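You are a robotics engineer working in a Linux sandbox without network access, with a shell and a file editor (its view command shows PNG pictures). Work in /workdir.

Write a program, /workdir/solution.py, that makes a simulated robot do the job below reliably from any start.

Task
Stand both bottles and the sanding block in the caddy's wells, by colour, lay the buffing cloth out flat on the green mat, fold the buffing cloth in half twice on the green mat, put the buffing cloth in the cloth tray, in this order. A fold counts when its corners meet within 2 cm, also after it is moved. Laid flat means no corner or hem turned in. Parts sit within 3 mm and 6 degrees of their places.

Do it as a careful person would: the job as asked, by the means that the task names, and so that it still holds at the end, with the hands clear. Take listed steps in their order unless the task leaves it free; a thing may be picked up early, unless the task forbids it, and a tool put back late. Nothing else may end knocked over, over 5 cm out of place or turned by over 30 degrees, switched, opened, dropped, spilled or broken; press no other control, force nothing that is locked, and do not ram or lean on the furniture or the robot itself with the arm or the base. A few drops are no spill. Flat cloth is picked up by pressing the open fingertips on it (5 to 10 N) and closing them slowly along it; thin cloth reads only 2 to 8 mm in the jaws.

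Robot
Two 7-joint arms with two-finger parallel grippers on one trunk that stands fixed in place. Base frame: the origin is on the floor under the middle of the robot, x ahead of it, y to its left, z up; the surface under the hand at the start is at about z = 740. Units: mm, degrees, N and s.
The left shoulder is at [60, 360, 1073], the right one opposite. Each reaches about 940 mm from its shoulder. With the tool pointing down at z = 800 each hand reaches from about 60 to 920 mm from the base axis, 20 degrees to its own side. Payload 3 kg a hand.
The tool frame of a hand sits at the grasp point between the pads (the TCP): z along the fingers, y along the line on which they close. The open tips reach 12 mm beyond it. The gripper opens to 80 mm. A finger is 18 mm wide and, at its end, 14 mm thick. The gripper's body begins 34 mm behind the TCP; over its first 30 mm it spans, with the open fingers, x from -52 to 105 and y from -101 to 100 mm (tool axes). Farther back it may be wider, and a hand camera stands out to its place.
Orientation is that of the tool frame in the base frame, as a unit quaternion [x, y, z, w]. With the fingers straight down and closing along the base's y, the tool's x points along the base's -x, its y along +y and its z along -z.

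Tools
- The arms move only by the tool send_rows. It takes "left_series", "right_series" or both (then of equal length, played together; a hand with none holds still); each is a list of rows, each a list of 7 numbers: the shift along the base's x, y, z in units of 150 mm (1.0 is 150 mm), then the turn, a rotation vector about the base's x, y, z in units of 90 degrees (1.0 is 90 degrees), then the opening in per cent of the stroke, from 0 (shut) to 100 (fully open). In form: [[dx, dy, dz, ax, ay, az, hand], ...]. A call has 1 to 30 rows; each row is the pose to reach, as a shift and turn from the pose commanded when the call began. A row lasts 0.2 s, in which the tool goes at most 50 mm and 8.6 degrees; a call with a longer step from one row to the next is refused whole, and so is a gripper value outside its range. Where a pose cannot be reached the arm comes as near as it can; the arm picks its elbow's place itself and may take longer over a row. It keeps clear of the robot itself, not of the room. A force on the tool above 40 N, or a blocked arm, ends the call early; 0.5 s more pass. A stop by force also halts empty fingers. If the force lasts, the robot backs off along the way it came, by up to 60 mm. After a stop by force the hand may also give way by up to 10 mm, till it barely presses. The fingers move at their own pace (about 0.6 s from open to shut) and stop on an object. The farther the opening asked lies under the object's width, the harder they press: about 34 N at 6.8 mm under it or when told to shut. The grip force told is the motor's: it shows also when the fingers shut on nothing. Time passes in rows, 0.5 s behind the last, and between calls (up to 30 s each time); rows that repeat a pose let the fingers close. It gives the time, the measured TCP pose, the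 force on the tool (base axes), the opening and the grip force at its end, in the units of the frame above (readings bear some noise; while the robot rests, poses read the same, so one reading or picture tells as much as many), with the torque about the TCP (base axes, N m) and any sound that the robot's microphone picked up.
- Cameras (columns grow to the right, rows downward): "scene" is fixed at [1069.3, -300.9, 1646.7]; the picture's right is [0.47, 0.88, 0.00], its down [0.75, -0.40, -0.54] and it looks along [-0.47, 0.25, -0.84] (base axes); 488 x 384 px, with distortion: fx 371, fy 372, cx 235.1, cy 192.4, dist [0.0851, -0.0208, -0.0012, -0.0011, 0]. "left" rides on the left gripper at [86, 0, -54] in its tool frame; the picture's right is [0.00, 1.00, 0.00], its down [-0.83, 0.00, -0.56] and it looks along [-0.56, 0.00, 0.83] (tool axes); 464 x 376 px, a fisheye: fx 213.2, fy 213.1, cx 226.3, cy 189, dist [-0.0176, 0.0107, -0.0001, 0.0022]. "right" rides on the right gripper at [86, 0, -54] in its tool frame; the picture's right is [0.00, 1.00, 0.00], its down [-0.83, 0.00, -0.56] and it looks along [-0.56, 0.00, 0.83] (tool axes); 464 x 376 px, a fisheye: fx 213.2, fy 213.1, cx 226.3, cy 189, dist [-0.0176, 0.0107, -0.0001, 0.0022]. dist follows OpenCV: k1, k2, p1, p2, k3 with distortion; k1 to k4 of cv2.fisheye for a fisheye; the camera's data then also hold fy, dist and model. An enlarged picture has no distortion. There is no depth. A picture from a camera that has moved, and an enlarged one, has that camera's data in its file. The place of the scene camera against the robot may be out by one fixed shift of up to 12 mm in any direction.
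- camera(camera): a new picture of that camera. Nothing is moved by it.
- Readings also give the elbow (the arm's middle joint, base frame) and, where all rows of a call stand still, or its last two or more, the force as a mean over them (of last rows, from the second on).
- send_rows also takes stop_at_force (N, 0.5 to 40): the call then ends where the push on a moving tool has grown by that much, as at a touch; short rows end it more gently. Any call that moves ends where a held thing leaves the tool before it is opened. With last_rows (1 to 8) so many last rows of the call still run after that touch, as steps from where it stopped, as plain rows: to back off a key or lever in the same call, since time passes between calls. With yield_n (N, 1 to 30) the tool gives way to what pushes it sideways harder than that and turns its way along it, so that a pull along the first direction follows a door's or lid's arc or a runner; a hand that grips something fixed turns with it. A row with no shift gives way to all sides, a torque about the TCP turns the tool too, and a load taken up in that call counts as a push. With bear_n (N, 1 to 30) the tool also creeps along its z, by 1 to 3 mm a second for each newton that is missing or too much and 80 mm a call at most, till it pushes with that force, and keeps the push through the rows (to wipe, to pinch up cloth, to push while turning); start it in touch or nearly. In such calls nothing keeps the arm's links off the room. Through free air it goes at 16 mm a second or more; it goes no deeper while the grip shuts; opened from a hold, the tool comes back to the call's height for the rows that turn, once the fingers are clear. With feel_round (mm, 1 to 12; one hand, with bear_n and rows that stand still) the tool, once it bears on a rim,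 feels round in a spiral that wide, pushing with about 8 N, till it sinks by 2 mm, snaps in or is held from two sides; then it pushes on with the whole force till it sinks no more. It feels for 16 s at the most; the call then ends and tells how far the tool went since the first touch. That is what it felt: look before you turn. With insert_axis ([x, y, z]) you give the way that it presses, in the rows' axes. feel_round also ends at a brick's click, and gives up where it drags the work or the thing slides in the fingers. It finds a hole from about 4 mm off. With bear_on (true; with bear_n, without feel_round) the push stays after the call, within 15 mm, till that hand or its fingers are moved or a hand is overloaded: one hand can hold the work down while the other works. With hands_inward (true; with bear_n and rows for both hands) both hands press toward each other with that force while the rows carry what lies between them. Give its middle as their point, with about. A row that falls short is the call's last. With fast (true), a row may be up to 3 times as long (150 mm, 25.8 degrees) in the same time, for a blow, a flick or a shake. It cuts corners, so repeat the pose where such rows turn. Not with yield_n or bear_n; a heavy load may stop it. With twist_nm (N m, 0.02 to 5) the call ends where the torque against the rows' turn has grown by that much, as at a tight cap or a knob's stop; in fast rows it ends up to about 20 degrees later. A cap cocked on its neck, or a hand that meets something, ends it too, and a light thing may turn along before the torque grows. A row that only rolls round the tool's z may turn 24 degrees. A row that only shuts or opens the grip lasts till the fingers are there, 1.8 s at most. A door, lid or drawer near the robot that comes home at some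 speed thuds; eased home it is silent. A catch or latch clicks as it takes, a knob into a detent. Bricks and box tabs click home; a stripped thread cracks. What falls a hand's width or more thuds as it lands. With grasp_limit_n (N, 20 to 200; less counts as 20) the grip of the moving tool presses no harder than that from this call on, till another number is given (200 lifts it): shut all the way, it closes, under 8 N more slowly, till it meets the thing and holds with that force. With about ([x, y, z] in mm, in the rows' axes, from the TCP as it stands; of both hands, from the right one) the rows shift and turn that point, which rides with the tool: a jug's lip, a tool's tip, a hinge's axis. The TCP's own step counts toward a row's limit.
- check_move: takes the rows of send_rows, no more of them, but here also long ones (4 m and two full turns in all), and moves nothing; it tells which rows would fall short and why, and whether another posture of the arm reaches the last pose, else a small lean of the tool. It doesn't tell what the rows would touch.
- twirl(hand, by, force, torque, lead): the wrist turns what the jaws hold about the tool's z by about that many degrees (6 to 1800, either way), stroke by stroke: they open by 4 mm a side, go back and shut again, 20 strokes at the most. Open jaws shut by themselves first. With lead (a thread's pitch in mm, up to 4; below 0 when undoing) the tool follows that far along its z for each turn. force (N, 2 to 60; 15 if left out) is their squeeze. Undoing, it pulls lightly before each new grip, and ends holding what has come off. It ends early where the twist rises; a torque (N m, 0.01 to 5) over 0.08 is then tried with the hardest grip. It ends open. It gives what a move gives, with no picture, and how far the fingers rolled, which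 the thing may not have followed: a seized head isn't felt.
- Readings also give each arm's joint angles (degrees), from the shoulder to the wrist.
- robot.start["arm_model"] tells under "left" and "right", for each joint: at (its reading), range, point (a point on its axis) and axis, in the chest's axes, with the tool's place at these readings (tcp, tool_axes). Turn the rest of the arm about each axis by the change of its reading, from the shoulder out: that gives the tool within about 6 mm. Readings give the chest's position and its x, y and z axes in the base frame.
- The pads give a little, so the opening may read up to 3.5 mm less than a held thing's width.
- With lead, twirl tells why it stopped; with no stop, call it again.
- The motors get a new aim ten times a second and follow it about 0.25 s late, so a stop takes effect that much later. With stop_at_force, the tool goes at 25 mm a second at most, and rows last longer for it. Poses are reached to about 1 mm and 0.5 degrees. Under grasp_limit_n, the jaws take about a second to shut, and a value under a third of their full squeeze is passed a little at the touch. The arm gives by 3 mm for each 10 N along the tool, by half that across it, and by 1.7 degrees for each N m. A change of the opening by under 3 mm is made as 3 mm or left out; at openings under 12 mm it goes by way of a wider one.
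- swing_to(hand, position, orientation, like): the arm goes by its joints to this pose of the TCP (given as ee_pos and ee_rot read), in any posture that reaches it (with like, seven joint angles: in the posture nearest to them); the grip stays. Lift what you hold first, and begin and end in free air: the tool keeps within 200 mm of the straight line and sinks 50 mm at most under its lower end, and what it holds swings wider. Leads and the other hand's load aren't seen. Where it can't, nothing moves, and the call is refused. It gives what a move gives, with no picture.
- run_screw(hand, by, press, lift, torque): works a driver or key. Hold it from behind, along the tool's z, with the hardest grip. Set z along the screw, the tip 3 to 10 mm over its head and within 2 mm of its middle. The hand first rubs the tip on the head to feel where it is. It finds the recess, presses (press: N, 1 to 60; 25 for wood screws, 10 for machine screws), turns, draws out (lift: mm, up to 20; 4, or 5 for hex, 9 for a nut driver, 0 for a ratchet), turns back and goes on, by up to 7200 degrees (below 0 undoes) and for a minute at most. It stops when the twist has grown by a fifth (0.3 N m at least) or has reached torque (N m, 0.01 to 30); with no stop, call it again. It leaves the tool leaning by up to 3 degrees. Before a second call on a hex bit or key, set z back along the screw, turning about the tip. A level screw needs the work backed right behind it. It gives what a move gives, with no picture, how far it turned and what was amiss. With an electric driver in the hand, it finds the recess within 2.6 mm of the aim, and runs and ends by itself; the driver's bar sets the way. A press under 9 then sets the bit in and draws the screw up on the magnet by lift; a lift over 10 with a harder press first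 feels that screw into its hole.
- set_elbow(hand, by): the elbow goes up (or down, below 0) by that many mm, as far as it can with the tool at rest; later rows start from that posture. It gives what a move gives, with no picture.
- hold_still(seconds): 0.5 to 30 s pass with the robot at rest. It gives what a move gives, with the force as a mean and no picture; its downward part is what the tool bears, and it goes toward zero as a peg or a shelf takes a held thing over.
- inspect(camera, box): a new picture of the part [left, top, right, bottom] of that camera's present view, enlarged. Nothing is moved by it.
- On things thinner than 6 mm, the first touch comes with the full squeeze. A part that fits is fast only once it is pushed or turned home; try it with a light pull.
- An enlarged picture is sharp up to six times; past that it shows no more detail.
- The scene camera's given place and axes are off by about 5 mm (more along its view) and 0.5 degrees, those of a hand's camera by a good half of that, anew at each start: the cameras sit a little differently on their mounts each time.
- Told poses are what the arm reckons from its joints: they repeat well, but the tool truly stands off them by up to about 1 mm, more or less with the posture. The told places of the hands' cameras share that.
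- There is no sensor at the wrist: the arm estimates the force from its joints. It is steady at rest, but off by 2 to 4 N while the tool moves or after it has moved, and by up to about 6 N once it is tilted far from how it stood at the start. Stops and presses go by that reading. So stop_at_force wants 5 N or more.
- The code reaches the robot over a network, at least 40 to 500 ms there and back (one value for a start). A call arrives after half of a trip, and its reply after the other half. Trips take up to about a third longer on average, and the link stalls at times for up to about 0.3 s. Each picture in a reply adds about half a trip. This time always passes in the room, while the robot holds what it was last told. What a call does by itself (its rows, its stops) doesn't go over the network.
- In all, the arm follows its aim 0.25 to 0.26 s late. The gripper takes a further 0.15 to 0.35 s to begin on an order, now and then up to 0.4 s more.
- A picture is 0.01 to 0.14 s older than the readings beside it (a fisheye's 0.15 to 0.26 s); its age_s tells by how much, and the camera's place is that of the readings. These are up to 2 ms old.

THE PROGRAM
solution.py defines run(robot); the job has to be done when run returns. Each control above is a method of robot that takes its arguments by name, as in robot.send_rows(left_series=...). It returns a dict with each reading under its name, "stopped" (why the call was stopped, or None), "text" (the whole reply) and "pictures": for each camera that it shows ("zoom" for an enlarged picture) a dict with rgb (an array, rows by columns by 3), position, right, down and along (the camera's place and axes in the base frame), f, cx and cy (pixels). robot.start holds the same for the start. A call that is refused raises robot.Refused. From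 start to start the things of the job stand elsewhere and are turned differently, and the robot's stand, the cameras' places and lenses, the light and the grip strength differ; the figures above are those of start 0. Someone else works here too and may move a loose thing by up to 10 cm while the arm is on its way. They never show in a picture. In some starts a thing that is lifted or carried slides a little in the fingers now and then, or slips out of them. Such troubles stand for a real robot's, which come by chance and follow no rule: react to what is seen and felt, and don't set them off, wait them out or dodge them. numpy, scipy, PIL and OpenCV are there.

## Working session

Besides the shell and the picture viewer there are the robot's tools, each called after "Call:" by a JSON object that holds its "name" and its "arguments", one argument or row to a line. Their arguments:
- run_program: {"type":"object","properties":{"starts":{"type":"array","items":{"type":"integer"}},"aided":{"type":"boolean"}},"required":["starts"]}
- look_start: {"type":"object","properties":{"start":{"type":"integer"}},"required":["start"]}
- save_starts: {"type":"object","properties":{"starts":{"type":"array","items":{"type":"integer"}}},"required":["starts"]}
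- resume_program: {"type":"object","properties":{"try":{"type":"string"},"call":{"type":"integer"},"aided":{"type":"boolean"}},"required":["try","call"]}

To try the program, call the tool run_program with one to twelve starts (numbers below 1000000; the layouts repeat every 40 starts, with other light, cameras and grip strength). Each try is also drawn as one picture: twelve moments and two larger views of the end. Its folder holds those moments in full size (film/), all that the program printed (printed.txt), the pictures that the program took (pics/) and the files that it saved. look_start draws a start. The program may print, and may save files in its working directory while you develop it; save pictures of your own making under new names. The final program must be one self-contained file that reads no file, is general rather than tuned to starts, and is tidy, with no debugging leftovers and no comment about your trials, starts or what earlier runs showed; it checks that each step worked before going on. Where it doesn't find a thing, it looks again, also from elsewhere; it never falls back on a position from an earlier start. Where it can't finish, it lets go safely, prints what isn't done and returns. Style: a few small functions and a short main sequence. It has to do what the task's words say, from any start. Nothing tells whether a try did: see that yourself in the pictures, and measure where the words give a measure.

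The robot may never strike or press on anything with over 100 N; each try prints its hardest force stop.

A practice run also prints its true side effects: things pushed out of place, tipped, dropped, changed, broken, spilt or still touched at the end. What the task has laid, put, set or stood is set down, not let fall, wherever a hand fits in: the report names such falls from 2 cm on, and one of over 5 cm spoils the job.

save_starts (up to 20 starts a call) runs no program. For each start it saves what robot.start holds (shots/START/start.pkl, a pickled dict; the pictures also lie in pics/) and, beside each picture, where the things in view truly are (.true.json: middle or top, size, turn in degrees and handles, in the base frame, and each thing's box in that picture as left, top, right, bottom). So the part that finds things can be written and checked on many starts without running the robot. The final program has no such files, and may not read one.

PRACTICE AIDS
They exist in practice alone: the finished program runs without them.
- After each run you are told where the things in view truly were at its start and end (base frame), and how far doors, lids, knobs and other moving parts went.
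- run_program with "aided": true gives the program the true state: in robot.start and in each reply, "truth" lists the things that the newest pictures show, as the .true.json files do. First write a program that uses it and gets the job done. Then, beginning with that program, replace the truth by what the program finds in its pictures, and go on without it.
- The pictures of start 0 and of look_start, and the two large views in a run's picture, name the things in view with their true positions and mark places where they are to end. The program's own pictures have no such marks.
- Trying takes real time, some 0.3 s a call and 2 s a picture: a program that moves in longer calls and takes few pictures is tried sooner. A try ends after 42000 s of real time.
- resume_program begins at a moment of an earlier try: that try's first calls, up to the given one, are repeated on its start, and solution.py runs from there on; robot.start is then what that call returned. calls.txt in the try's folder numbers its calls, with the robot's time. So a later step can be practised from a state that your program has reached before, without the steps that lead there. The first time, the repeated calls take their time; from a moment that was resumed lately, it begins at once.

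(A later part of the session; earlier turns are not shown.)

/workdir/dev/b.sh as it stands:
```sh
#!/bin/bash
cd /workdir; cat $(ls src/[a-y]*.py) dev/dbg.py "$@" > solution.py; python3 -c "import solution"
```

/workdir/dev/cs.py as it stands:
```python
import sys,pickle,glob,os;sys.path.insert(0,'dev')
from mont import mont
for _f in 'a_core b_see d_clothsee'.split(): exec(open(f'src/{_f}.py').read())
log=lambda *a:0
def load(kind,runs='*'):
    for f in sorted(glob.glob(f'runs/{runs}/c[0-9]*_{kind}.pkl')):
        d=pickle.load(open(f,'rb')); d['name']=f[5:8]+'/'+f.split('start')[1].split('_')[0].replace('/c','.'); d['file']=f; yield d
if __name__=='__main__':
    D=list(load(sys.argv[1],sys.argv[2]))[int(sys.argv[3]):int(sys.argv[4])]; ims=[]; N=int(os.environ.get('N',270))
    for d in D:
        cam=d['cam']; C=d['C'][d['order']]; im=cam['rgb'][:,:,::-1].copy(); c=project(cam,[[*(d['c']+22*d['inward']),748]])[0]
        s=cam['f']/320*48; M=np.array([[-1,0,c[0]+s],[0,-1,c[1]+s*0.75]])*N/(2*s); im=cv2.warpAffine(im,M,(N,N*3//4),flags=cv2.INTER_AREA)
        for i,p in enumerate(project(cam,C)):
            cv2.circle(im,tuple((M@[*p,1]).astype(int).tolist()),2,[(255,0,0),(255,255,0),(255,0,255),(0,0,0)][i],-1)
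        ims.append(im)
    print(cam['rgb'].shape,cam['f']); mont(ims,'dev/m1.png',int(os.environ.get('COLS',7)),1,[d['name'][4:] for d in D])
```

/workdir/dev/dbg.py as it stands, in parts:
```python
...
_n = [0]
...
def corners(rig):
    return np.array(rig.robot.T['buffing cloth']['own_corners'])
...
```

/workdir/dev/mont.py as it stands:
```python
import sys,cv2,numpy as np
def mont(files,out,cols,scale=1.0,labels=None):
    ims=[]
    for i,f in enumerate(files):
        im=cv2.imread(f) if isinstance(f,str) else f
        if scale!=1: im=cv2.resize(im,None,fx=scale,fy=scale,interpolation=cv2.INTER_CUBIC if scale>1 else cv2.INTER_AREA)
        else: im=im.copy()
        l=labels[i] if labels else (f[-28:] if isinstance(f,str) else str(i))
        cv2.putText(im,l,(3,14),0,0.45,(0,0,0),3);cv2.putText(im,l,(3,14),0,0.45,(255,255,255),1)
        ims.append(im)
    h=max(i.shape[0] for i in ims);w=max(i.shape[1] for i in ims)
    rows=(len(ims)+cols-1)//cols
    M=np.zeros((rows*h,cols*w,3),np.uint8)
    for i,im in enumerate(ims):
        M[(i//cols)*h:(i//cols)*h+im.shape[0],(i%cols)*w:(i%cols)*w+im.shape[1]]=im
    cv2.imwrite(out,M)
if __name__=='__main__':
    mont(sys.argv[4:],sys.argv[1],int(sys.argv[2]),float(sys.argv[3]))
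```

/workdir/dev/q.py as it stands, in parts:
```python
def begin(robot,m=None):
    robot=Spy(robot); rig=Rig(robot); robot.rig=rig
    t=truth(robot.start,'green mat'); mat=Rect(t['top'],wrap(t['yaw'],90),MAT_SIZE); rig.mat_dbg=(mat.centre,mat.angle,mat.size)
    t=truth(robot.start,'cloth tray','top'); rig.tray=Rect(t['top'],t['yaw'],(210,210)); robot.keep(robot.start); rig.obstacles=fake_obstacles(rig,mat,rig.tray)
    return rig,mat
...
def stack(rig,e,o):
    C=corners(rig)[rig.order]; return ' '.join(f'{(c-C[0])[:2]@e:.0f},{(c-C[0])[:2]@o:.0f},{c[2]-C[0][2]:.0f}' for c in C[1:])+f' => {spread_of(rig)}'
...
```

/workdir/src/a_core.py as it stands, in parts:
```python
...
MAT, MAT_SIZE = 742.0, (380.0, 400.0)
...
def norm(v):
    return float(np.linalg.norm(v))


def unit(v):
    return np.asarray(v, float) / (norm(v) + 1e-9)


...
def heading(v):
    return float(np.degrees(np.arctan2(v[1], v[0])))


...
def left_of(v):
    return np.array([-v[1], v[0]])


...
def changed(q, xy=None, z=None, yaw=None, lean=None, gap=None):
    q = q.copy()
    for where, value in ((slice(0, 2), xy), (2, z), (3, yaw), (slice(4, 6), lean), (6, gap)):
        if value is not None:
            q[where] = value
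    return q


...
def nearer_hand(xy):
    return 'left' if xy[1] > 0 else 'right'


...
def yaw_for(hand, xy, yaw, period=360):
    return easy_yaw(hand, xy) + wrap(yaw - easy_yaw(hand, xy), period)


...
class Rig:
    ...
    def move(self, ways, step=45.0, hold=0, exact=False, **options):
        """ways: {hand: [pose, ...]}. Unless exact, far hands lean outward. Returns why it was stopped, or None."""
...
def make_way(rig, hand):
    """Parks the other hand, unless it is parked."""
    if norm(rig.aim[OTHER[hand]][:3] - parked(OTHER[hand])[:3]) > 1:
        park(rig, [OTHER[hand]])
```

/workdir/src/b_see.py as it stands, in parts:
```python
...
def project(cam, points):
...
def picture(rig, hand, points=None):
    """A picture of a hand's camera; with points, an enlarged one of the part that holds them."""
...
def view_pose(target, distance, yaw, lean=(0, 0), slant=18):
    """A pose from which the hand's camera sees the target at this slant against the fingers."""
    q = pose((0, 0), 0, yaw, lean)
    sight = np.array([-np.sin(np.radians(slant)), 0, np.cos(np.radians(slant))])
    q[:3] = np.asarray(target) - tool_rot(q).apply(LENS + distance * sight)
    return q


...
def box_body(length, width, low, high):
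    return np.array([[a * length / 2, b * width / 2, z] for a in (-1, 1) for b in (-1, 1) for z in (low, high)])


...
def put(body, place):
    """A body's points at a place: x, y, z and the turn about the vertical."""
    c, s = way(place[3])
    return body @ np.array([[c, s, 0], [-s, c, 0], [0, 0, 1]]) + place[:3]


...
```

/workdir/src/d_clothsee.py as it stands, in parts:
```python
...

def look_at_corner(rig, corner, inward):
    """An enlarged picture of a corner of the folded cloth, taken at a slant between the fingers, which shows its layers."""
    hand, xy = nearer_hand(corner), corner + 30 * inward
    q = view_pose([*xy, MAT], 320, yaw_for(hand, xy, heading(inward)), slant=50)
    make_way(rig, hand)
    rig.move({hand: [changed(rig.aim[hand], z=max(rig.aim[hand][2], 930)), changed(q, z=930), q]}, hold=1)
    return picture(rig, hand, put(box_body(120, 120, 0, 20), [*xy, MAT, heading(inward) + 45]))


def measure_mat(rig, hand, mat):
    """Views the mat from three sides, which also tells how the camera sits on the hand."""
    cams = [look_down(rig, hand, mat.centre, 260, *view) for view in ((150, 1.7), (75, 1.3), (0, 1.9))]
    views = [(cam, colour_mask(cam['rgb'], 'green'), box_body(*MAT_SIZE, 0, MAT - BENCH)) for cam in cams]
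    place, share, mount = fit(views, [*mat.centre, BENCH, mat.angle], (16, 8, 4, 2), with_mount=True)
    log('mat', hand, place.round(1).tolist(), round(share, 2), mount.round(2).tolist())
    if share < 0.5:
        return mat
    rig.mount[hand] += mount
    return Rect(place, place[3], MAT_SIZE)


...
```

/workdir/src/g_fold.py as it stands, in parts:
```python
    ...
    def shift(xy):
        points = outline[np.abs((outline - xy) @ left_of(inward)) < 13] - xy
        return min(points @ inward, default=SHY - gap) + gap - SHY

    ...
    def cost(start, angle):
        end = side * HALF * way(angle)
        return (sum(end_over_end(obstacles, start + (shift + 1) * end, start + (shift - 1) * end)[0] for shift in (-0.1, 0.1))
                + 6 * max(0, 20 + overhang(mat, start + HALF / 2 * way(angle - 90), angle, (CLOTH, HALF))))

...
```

View /workdir/dev/m1.png

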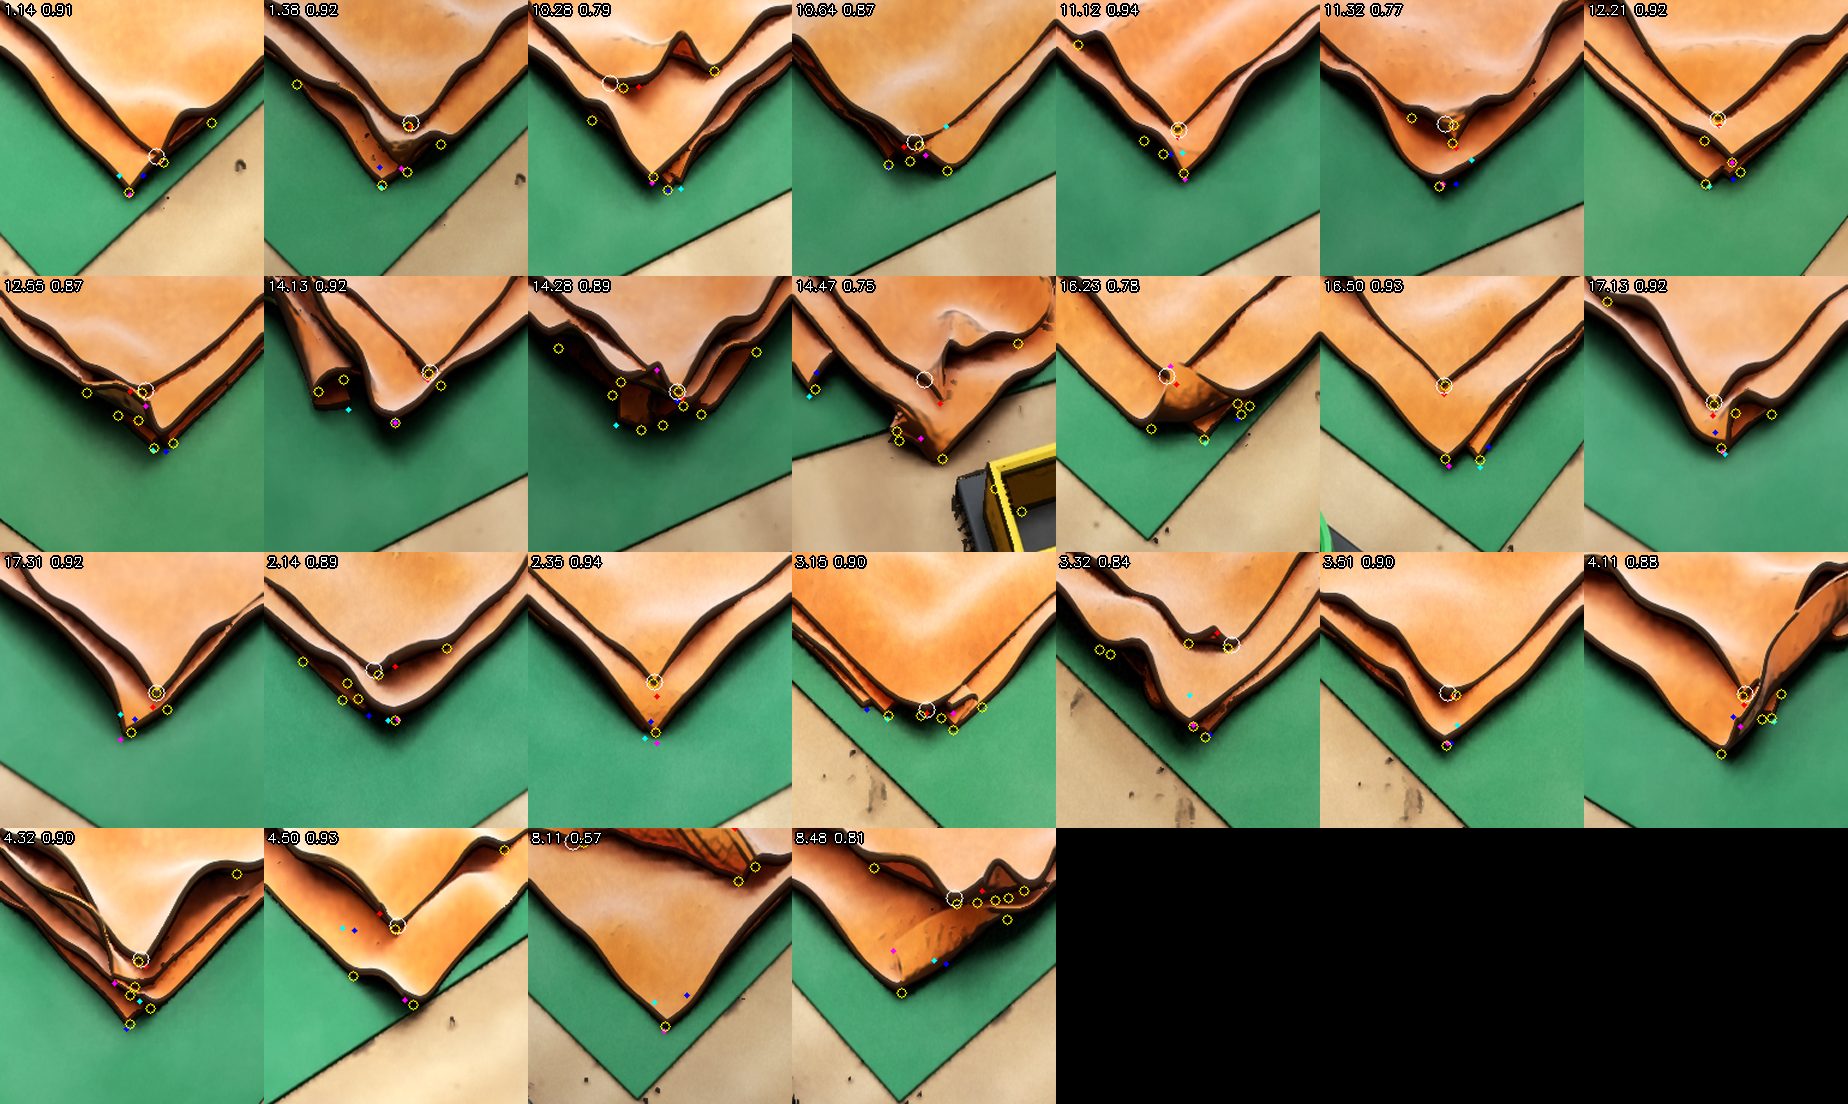

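```bash
cd /workdir && cat > dev/vt.py <<'EOF'
import sys; sys.path.insert(0,'dev')
from cs import *
G=0.5
def hem_map(cam,corner,inward,z):
    s,t=np.meshgrid(np.arange(-55,55,G),np.arange(85,-30,-G))
    xy=corner+s[...,None]*-left_of(inward)+t[...,None]*inward
    uv=project(cam,np.c_[xy.reshape(-1,2),np.full(s.size,z)]).astype(np.float32).reshape(*s.shape,2)
    rgb=cv2.remap(cam['rgb'],uv,None,cv2.INTER_LINEAR,borderMode=cv2.BORDER_REPLICATE).astype(np.float32)
    L=np.log(rgb[...,0]*0.6+rgb[...,1]*0.4+12)
    g=np.stack([ndimage.gaussian_filter(L,1.2,order=o) for o in ((1,0),(0,1))])
    e=np.hypot(g[0]*1.4,g[1])*(g[0]<0.3*np.abs(g[1]))
    red=ndimage.maximum_filter1d((rgb[...,0]>1.22*rgb[...,1])&(rgb[...,0]>1.5*rgb[...,2]),7,axis=0)
    return xy,rgb,np.clip((e-0.012)/0.04,0,1)*red
def arm(gain,keep=0.97):
    F,S=np.zeros_like(gain),np.zeros(gain.shape,int); f=np.zeros(len(gain)); steps=np.arange(-1,5); cost=(1-keep)*np.array([1.1,0.28,0,0.07,0.28,0.63])
    for j in range(gain.shape[1]):
        p=np.pad(f,4); o=np.array([p[4-d:len(p)-4-d] for d in steps])-cost[:,None]
        f=(1-keep)*gain[:,j]+keep*o.max(0); F[:,j]=f; S[:,j]=steps[o.argmax(0)]
    return F,S
def trace(gain):
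    (a,sa),(b,sb)=arm(gain),[m[:,::-1] for m in arm(gain[:,::-1])]
    v=np.sqrt(a.clip(0)*b.clip(0)); i,j=np.unravel_index(v.argmax(),v.shape); path=np.full(gain.shape[1],i)
    for k in range(j,0,-1): path[k-1]=np.clip(path[k]-sa[path[k],k],0,len(v)-1)
    for k in range(j,len(path)-1): path[k+1]=np.clip(path[k]-sb[path[k],k],0,len(v)-1)
    return v[i,j],(i,j),path
def analyse(d,z,n=3):
    xy,rgb,e=hem_map(d['cam'],d['c'],d['inward'],z); out=[]; rows=np.arange(len(e))[:,None]; e0=e.copy(); carried=np.zeros_like(e)
    for layer in range(n):
        above=np.roll(np.cumsum(np.clip(2*e-0.6,0,1),0),5,0); above[:5]=0
        score,tip,path=trace(np.maximum(e*np.exp(-above/3),carried)); out.append((score,tip,path))
        end=np.argmax((rows>=path)&(e0<0.3)|(rows>path+12)|(rows==len(e)-1),0)
        e=e*(rows>end); carried=0.5*(np.abs(rows-path)<=2)
    return xy,rgb,e0,out
if __name__=='__main__':
    D=list(load(sys.argv[1],sys.argv[2]))[int(sys.argv[3]):int(sys.argv[4])]; ims=[]; L=[]
    for d in D:
        z=746; xy,rgb,e,out=analyse(d,z,2 if sys.argv[1]=='strip' else 3); cam=d['cam']
        im=(rgb[:,:,::-1]).astype(np.uint8).copy(); C=d['C'][d['order']]
        P=cam['position']+(C-cam['position'])*((z-cam['position'][2])/(C[:,2]-cam['position'][2]))[:,None]
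        for (score,k,path),col in zip(out,((255,255,255),(0,255,255),(0,255,0))):
            if score>0.6 or col[0]: cv2.circle(im,(int(k[1]),int(k[0])),6,col,1); im[path[::3],np.arange(len(path))[::3]]=col
        for i,p in enumerate(P):
            k=np.unravel_index(np.linalg.norm(xy-p[:2],axis=2).argmin(),e.shape); cv2.circle(im,(int(k[1]),int(k[0])),2,[(255,0,0),(255,255,0),(255,0,255),(0,0,255)][i],-1)
        ims.append(im); L.append(d['name'][4:]+''.join(f' {o[0]:.2f}' for o in out))
    mont(ims,'dev/m1.png',7,1.2,L)
EOF
python3 dev/vt.py tray '111*' 0 28
```

```text
(no output)
```

View /workdir/dev/m1.png

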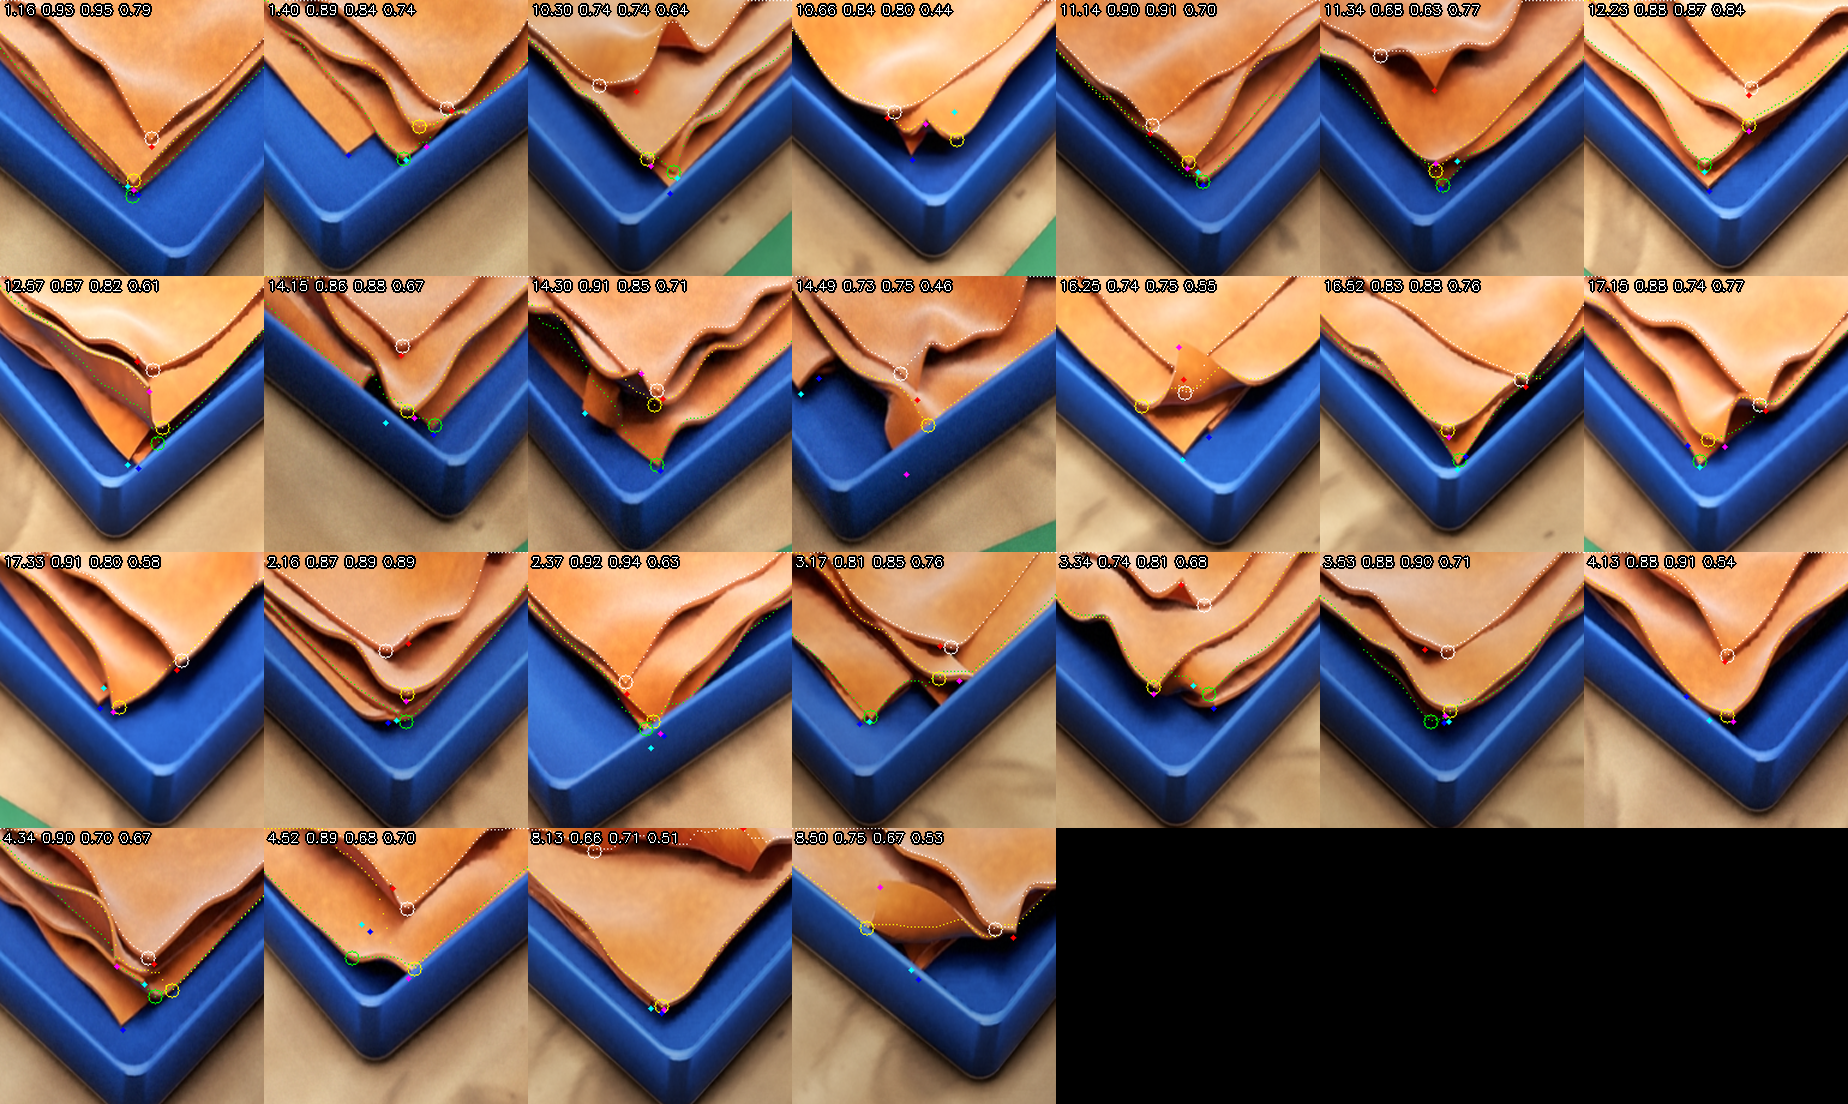

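```bash
cd /workdir && cat dev/ed.py && python3 - <<'EOF'
import sys; sys.path.insert(0,'dev')
from ed import *
s=open('src/d_clothsee.py').read()
i=s.index('def look_at_corner'); j=s.index('def measure_mat')
open('src/d_clothsee.py','w').write(s[:i]+s[j:])
open('src/d2_stack.py','w').write('''

# ---------------------------------------------------------------- seeing the layers at a corner

def hem_map(cam, corner, inward, floor):
    """A map of a corner with its tip toward the last row: the places, and how much each looks like a hem,
    which is a step from lit cloth down into shade."""
    across, along = np.meshgrid(np.arange(-55, 55, 0.5), np.arange(85, -30, -0.5))
    places = corner + across[..., None] * left_of(inward) + along[..., None] * inward
    uv = project(cam, np.c_[places.reshape(-1, 2), np.full(along.size, floor)]).astype(np.float32).reshape(places.shape)
    red, green, blue = cv2.split(cv2.remap(cam['rgb'].astype(np.float32), uv, None, cv2.INTER_LINEAR, borderMode=cv2.BORDER_REPLICATE))
    down, aside = (ndimage.gaussian_filter(np.log(0.6 * red + 0.4 * green + 12), 1.2, order) for order in ((1, 0), (0, 1)))
    cloth = ndimage.maximum_filter1d((red > 1.22 * green) & (red > 1.5 * blue), 7, axis=0)
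    return places, np.clip(np.hypot(1.4 * down, aside) / 0.04 - 0.3, 0, 1) * (cloth & (down < 0.3 * np.abs(aside)))


def follow_hems(gain):
    """For each cell, the score of the best path that slopes down to it from the first column, and its last step."""
    steps, cost = np.arange(-1, 5), np.array([[1.1], [0.28], [0], [0.07], [0.28], [0.63]])
    scores, taken = [np.zeros(len(gain))], []
    for column in gain.T:
        padded = np.pad(scores[-1], 4)
        options = np.array([padded[4 - s:len(padded) - 4 - s] for s in steps]) - 0.03 * cost
        scores.append(0.03 * column + 0.97 * options.max(0))
        taken.append(steps[options.argmax(0)])
    return np.array(scores[1:]).T, np.array(taken).T


def trace_corner(gain):
    """The two hems that best meet in a corner: their score, the corner's cell, and their row in each column."""
    left, right = follow_hems(gain), [m[:, ::-1] for m in follow_hems(gain[:, ::-1])]
    score = np.sqrt(left[0].clip(0) * right[0].clip(0))
    cell = np.unravel_index(score.argmax(), score.shape)
    rows = np.full(gain.shape[1], cell[0])
    for (_, taken), onward, end in ((left, -1, 0), (right, 1, len(rows) - 1)):
        for k in range(cell[1], end, onward):
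            rows[k + onward] = np.clip(rows[k] - taken[rows[k], k], 0, len(gain) - 1)
    return score[cell], cell, rows


def peel(cam, corner, inward, floor):
    """The scores and the seeming places of the corners of the three highest layers in a picture."""
    places, hems = hem_map(cam, corner, inward, floor)
    rows, covered = np.arange(len(hems))[:, None], 0
    for _ in range(3):
        passed = ndimage.shift(np.cumsum(np.clip(2 * hems - 0.6, 0, 1), axis=0), (5, 0), order=0)
        score, cell, path = trace_corner(np.maximum(hems * np.exp(-passed / 3), covered))
        yield score, np.array([*places[cell], floor])
        hems = hems * np.maximum.accumulate((rows > path + 12) | ((rows >= path) & (hems < 0.3)), axis=0)
        covered = 0.5 * (np.abs(rows - path) <= 2)


def look_at_corner(rig, corner, inward, slant):
    """An enlarged picture of a corner of the folded cloth from outside it, at a slant that shows its layers."""
    hand, xy = nearer_hand(corner), corner + 30 * inward
    q = view_pose([*xy, MAT], 320, yaw_for(hand, xy, heading(inward)), slant=slant)
    make_way(rig, hand)
    rig.move({hand: [changed(rig.aim[hand], z=max(rig.aim[hand][2], 930)), changed(q, z=max(q[2], 930)), q]}, hold=1)
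    return picture(rig, hand, put(box_body(120, 120, 0, 20), [*xy, MAT, heading(inward) + 45]))
''')
EOF
git -C /workdir status >/dev/null 2>&1; mv src/d_clothsee.py src/d1_clothsee.py; sed -i "s/d_clothsee/d1_clothsee/g" dev/*.py dev/*.sh
cat > dev/k7.py <<'EOF'
def run(robot):
    rig,mat=begin(robot); tray=rig.tray; e,o=-tray.axes[1],-tray.axes[0]; rig.order=[0,1,2,3]
    c=corners(rig)[0,:2]; inward=-unit(e+o)
    for slant in (5,15,25,35,45):
        cam=look_at_corner(rig,c,inward,slant); _n[0]+=1
        pickle.dump(dict(cam=cam,c=c,inward=inward,C=corners(rig),order=rig.order),open(f'c{_n[0]:02d}_tray.pkl','wb'))
EOF
dev/b.sh dev/q.py dev/k7.py
```

```text
import re
def sub(f,a,b,n=1):
    f='src/'+f+'.py' if '/' not in f else f
    s=open(f).read(); assert a in s,(f,a); open(f,'w').write(s.replace(a,b,n))
def fn(f,name,new):
    """replace a top-level def/class by new text"""
    f='src/'+f+'.py' if '/' not in f else f
    s=open(f).read(); m=re.search(rf'^(def|class) {name}\b.*?(?=^\S(?<![\)\]])|\Z)',s[:],re.S|re.M)
    a=m.start(); m2=re.search(r'^\S',s[s.index('\n',a):],re.M); b=s.index('\n',a)+m2.start() if m2 else len(s)
    new=new.strip('\n'); open(f,'w').write(s[:a]+(new+('\n\n\n' if m2 else '\n') if new else '')+s[b:])
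```

Call:
{"name": "resume_program", "arguments": {
  "try": "109_start0",
  "call": 184,
  "aided": true
}}

```text
start 0: the program ran to its end; ended at 422 s after 13 calls; force stops 0; side effects: none; picture: runs/116_start0/film.png
truly, at the start (base frame, mm): polish bottle middle [852.0, -316.0, 790.0], turned -155.0 degrees; sealant bottle middle [525.0, -319.0, 786.0], turned 58.0 degrees; sanding block middle [676.0, -437.0, 763.0], turned -91.0 degrees; buffing cloth middle [568.0, 45.0, 763.0], its own corners [[608.0, -19.0, 743.0], [663.0, 52.0, 767.0], [519.0, 28.0, 743.0], [504.0, -41.0, 753.0]], 22% lying open; green mat top [609.0, -15.0, 742.0], turned 90.0 degrees; cloth tray top [691.0, 353.0, 744.0], turned 73.0 degrees; polishing caddy middle [680.0, -285.0, 754.0], turned -180.0 degrees; red plug middle [583.0, -530.0, 746.0], turned 90.0 degrees; right lamp cluster middle [485.0, -601.0, 804.0], turned 90.0 degrees; red plug middle [583.0, -580.0, 746.0], turned 90.0 degrees; red test lead middle [702.0, -555.0, 742.0]; cloth tray middle [691.0, 353.0, 752.0], turned 73.0 degrees; blue plug middle [583.0, -630.0, 746.0], turned 90.0 degrees; blue plug middle [583.0, -680.0, 746.0], turned 90.0 degrees
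truly, at the end (base frame, mm): polish bottle middle [852.0, -316.0, 790.0], turned -155.0 degrees; sealant bottle middle [525.0, -319.0, 786.0], turned 58.0 degrees; sanding block middle [676.0, -437.0, 763.0], turned -91.0 degrees; buffing cloth middle [690.0, 346.0, 749.0], its own corners [[600.0, 290.0, 745.0], [607.0, 290.0, 747.0], [619.0, 280.0, 756.0], [621.0, 304.0, 755.0]], 26% lying open; green mat top [609.0, -15.0, 742.0], turned 90.0 degrees; cloth tray top [691.0, 353.0, 744.0], turned 73.0 degrees; cloth tray middle [691.0, 353.0, 752.0], turned 73.0 degrees; right lamp cluster middle [485.0, -601.0, 804.0], turned 90.0 degrees
```

```bash
cd /workdir && python3 dev/vt.py tray '116*' 0 28
```

```text
(no output)
```

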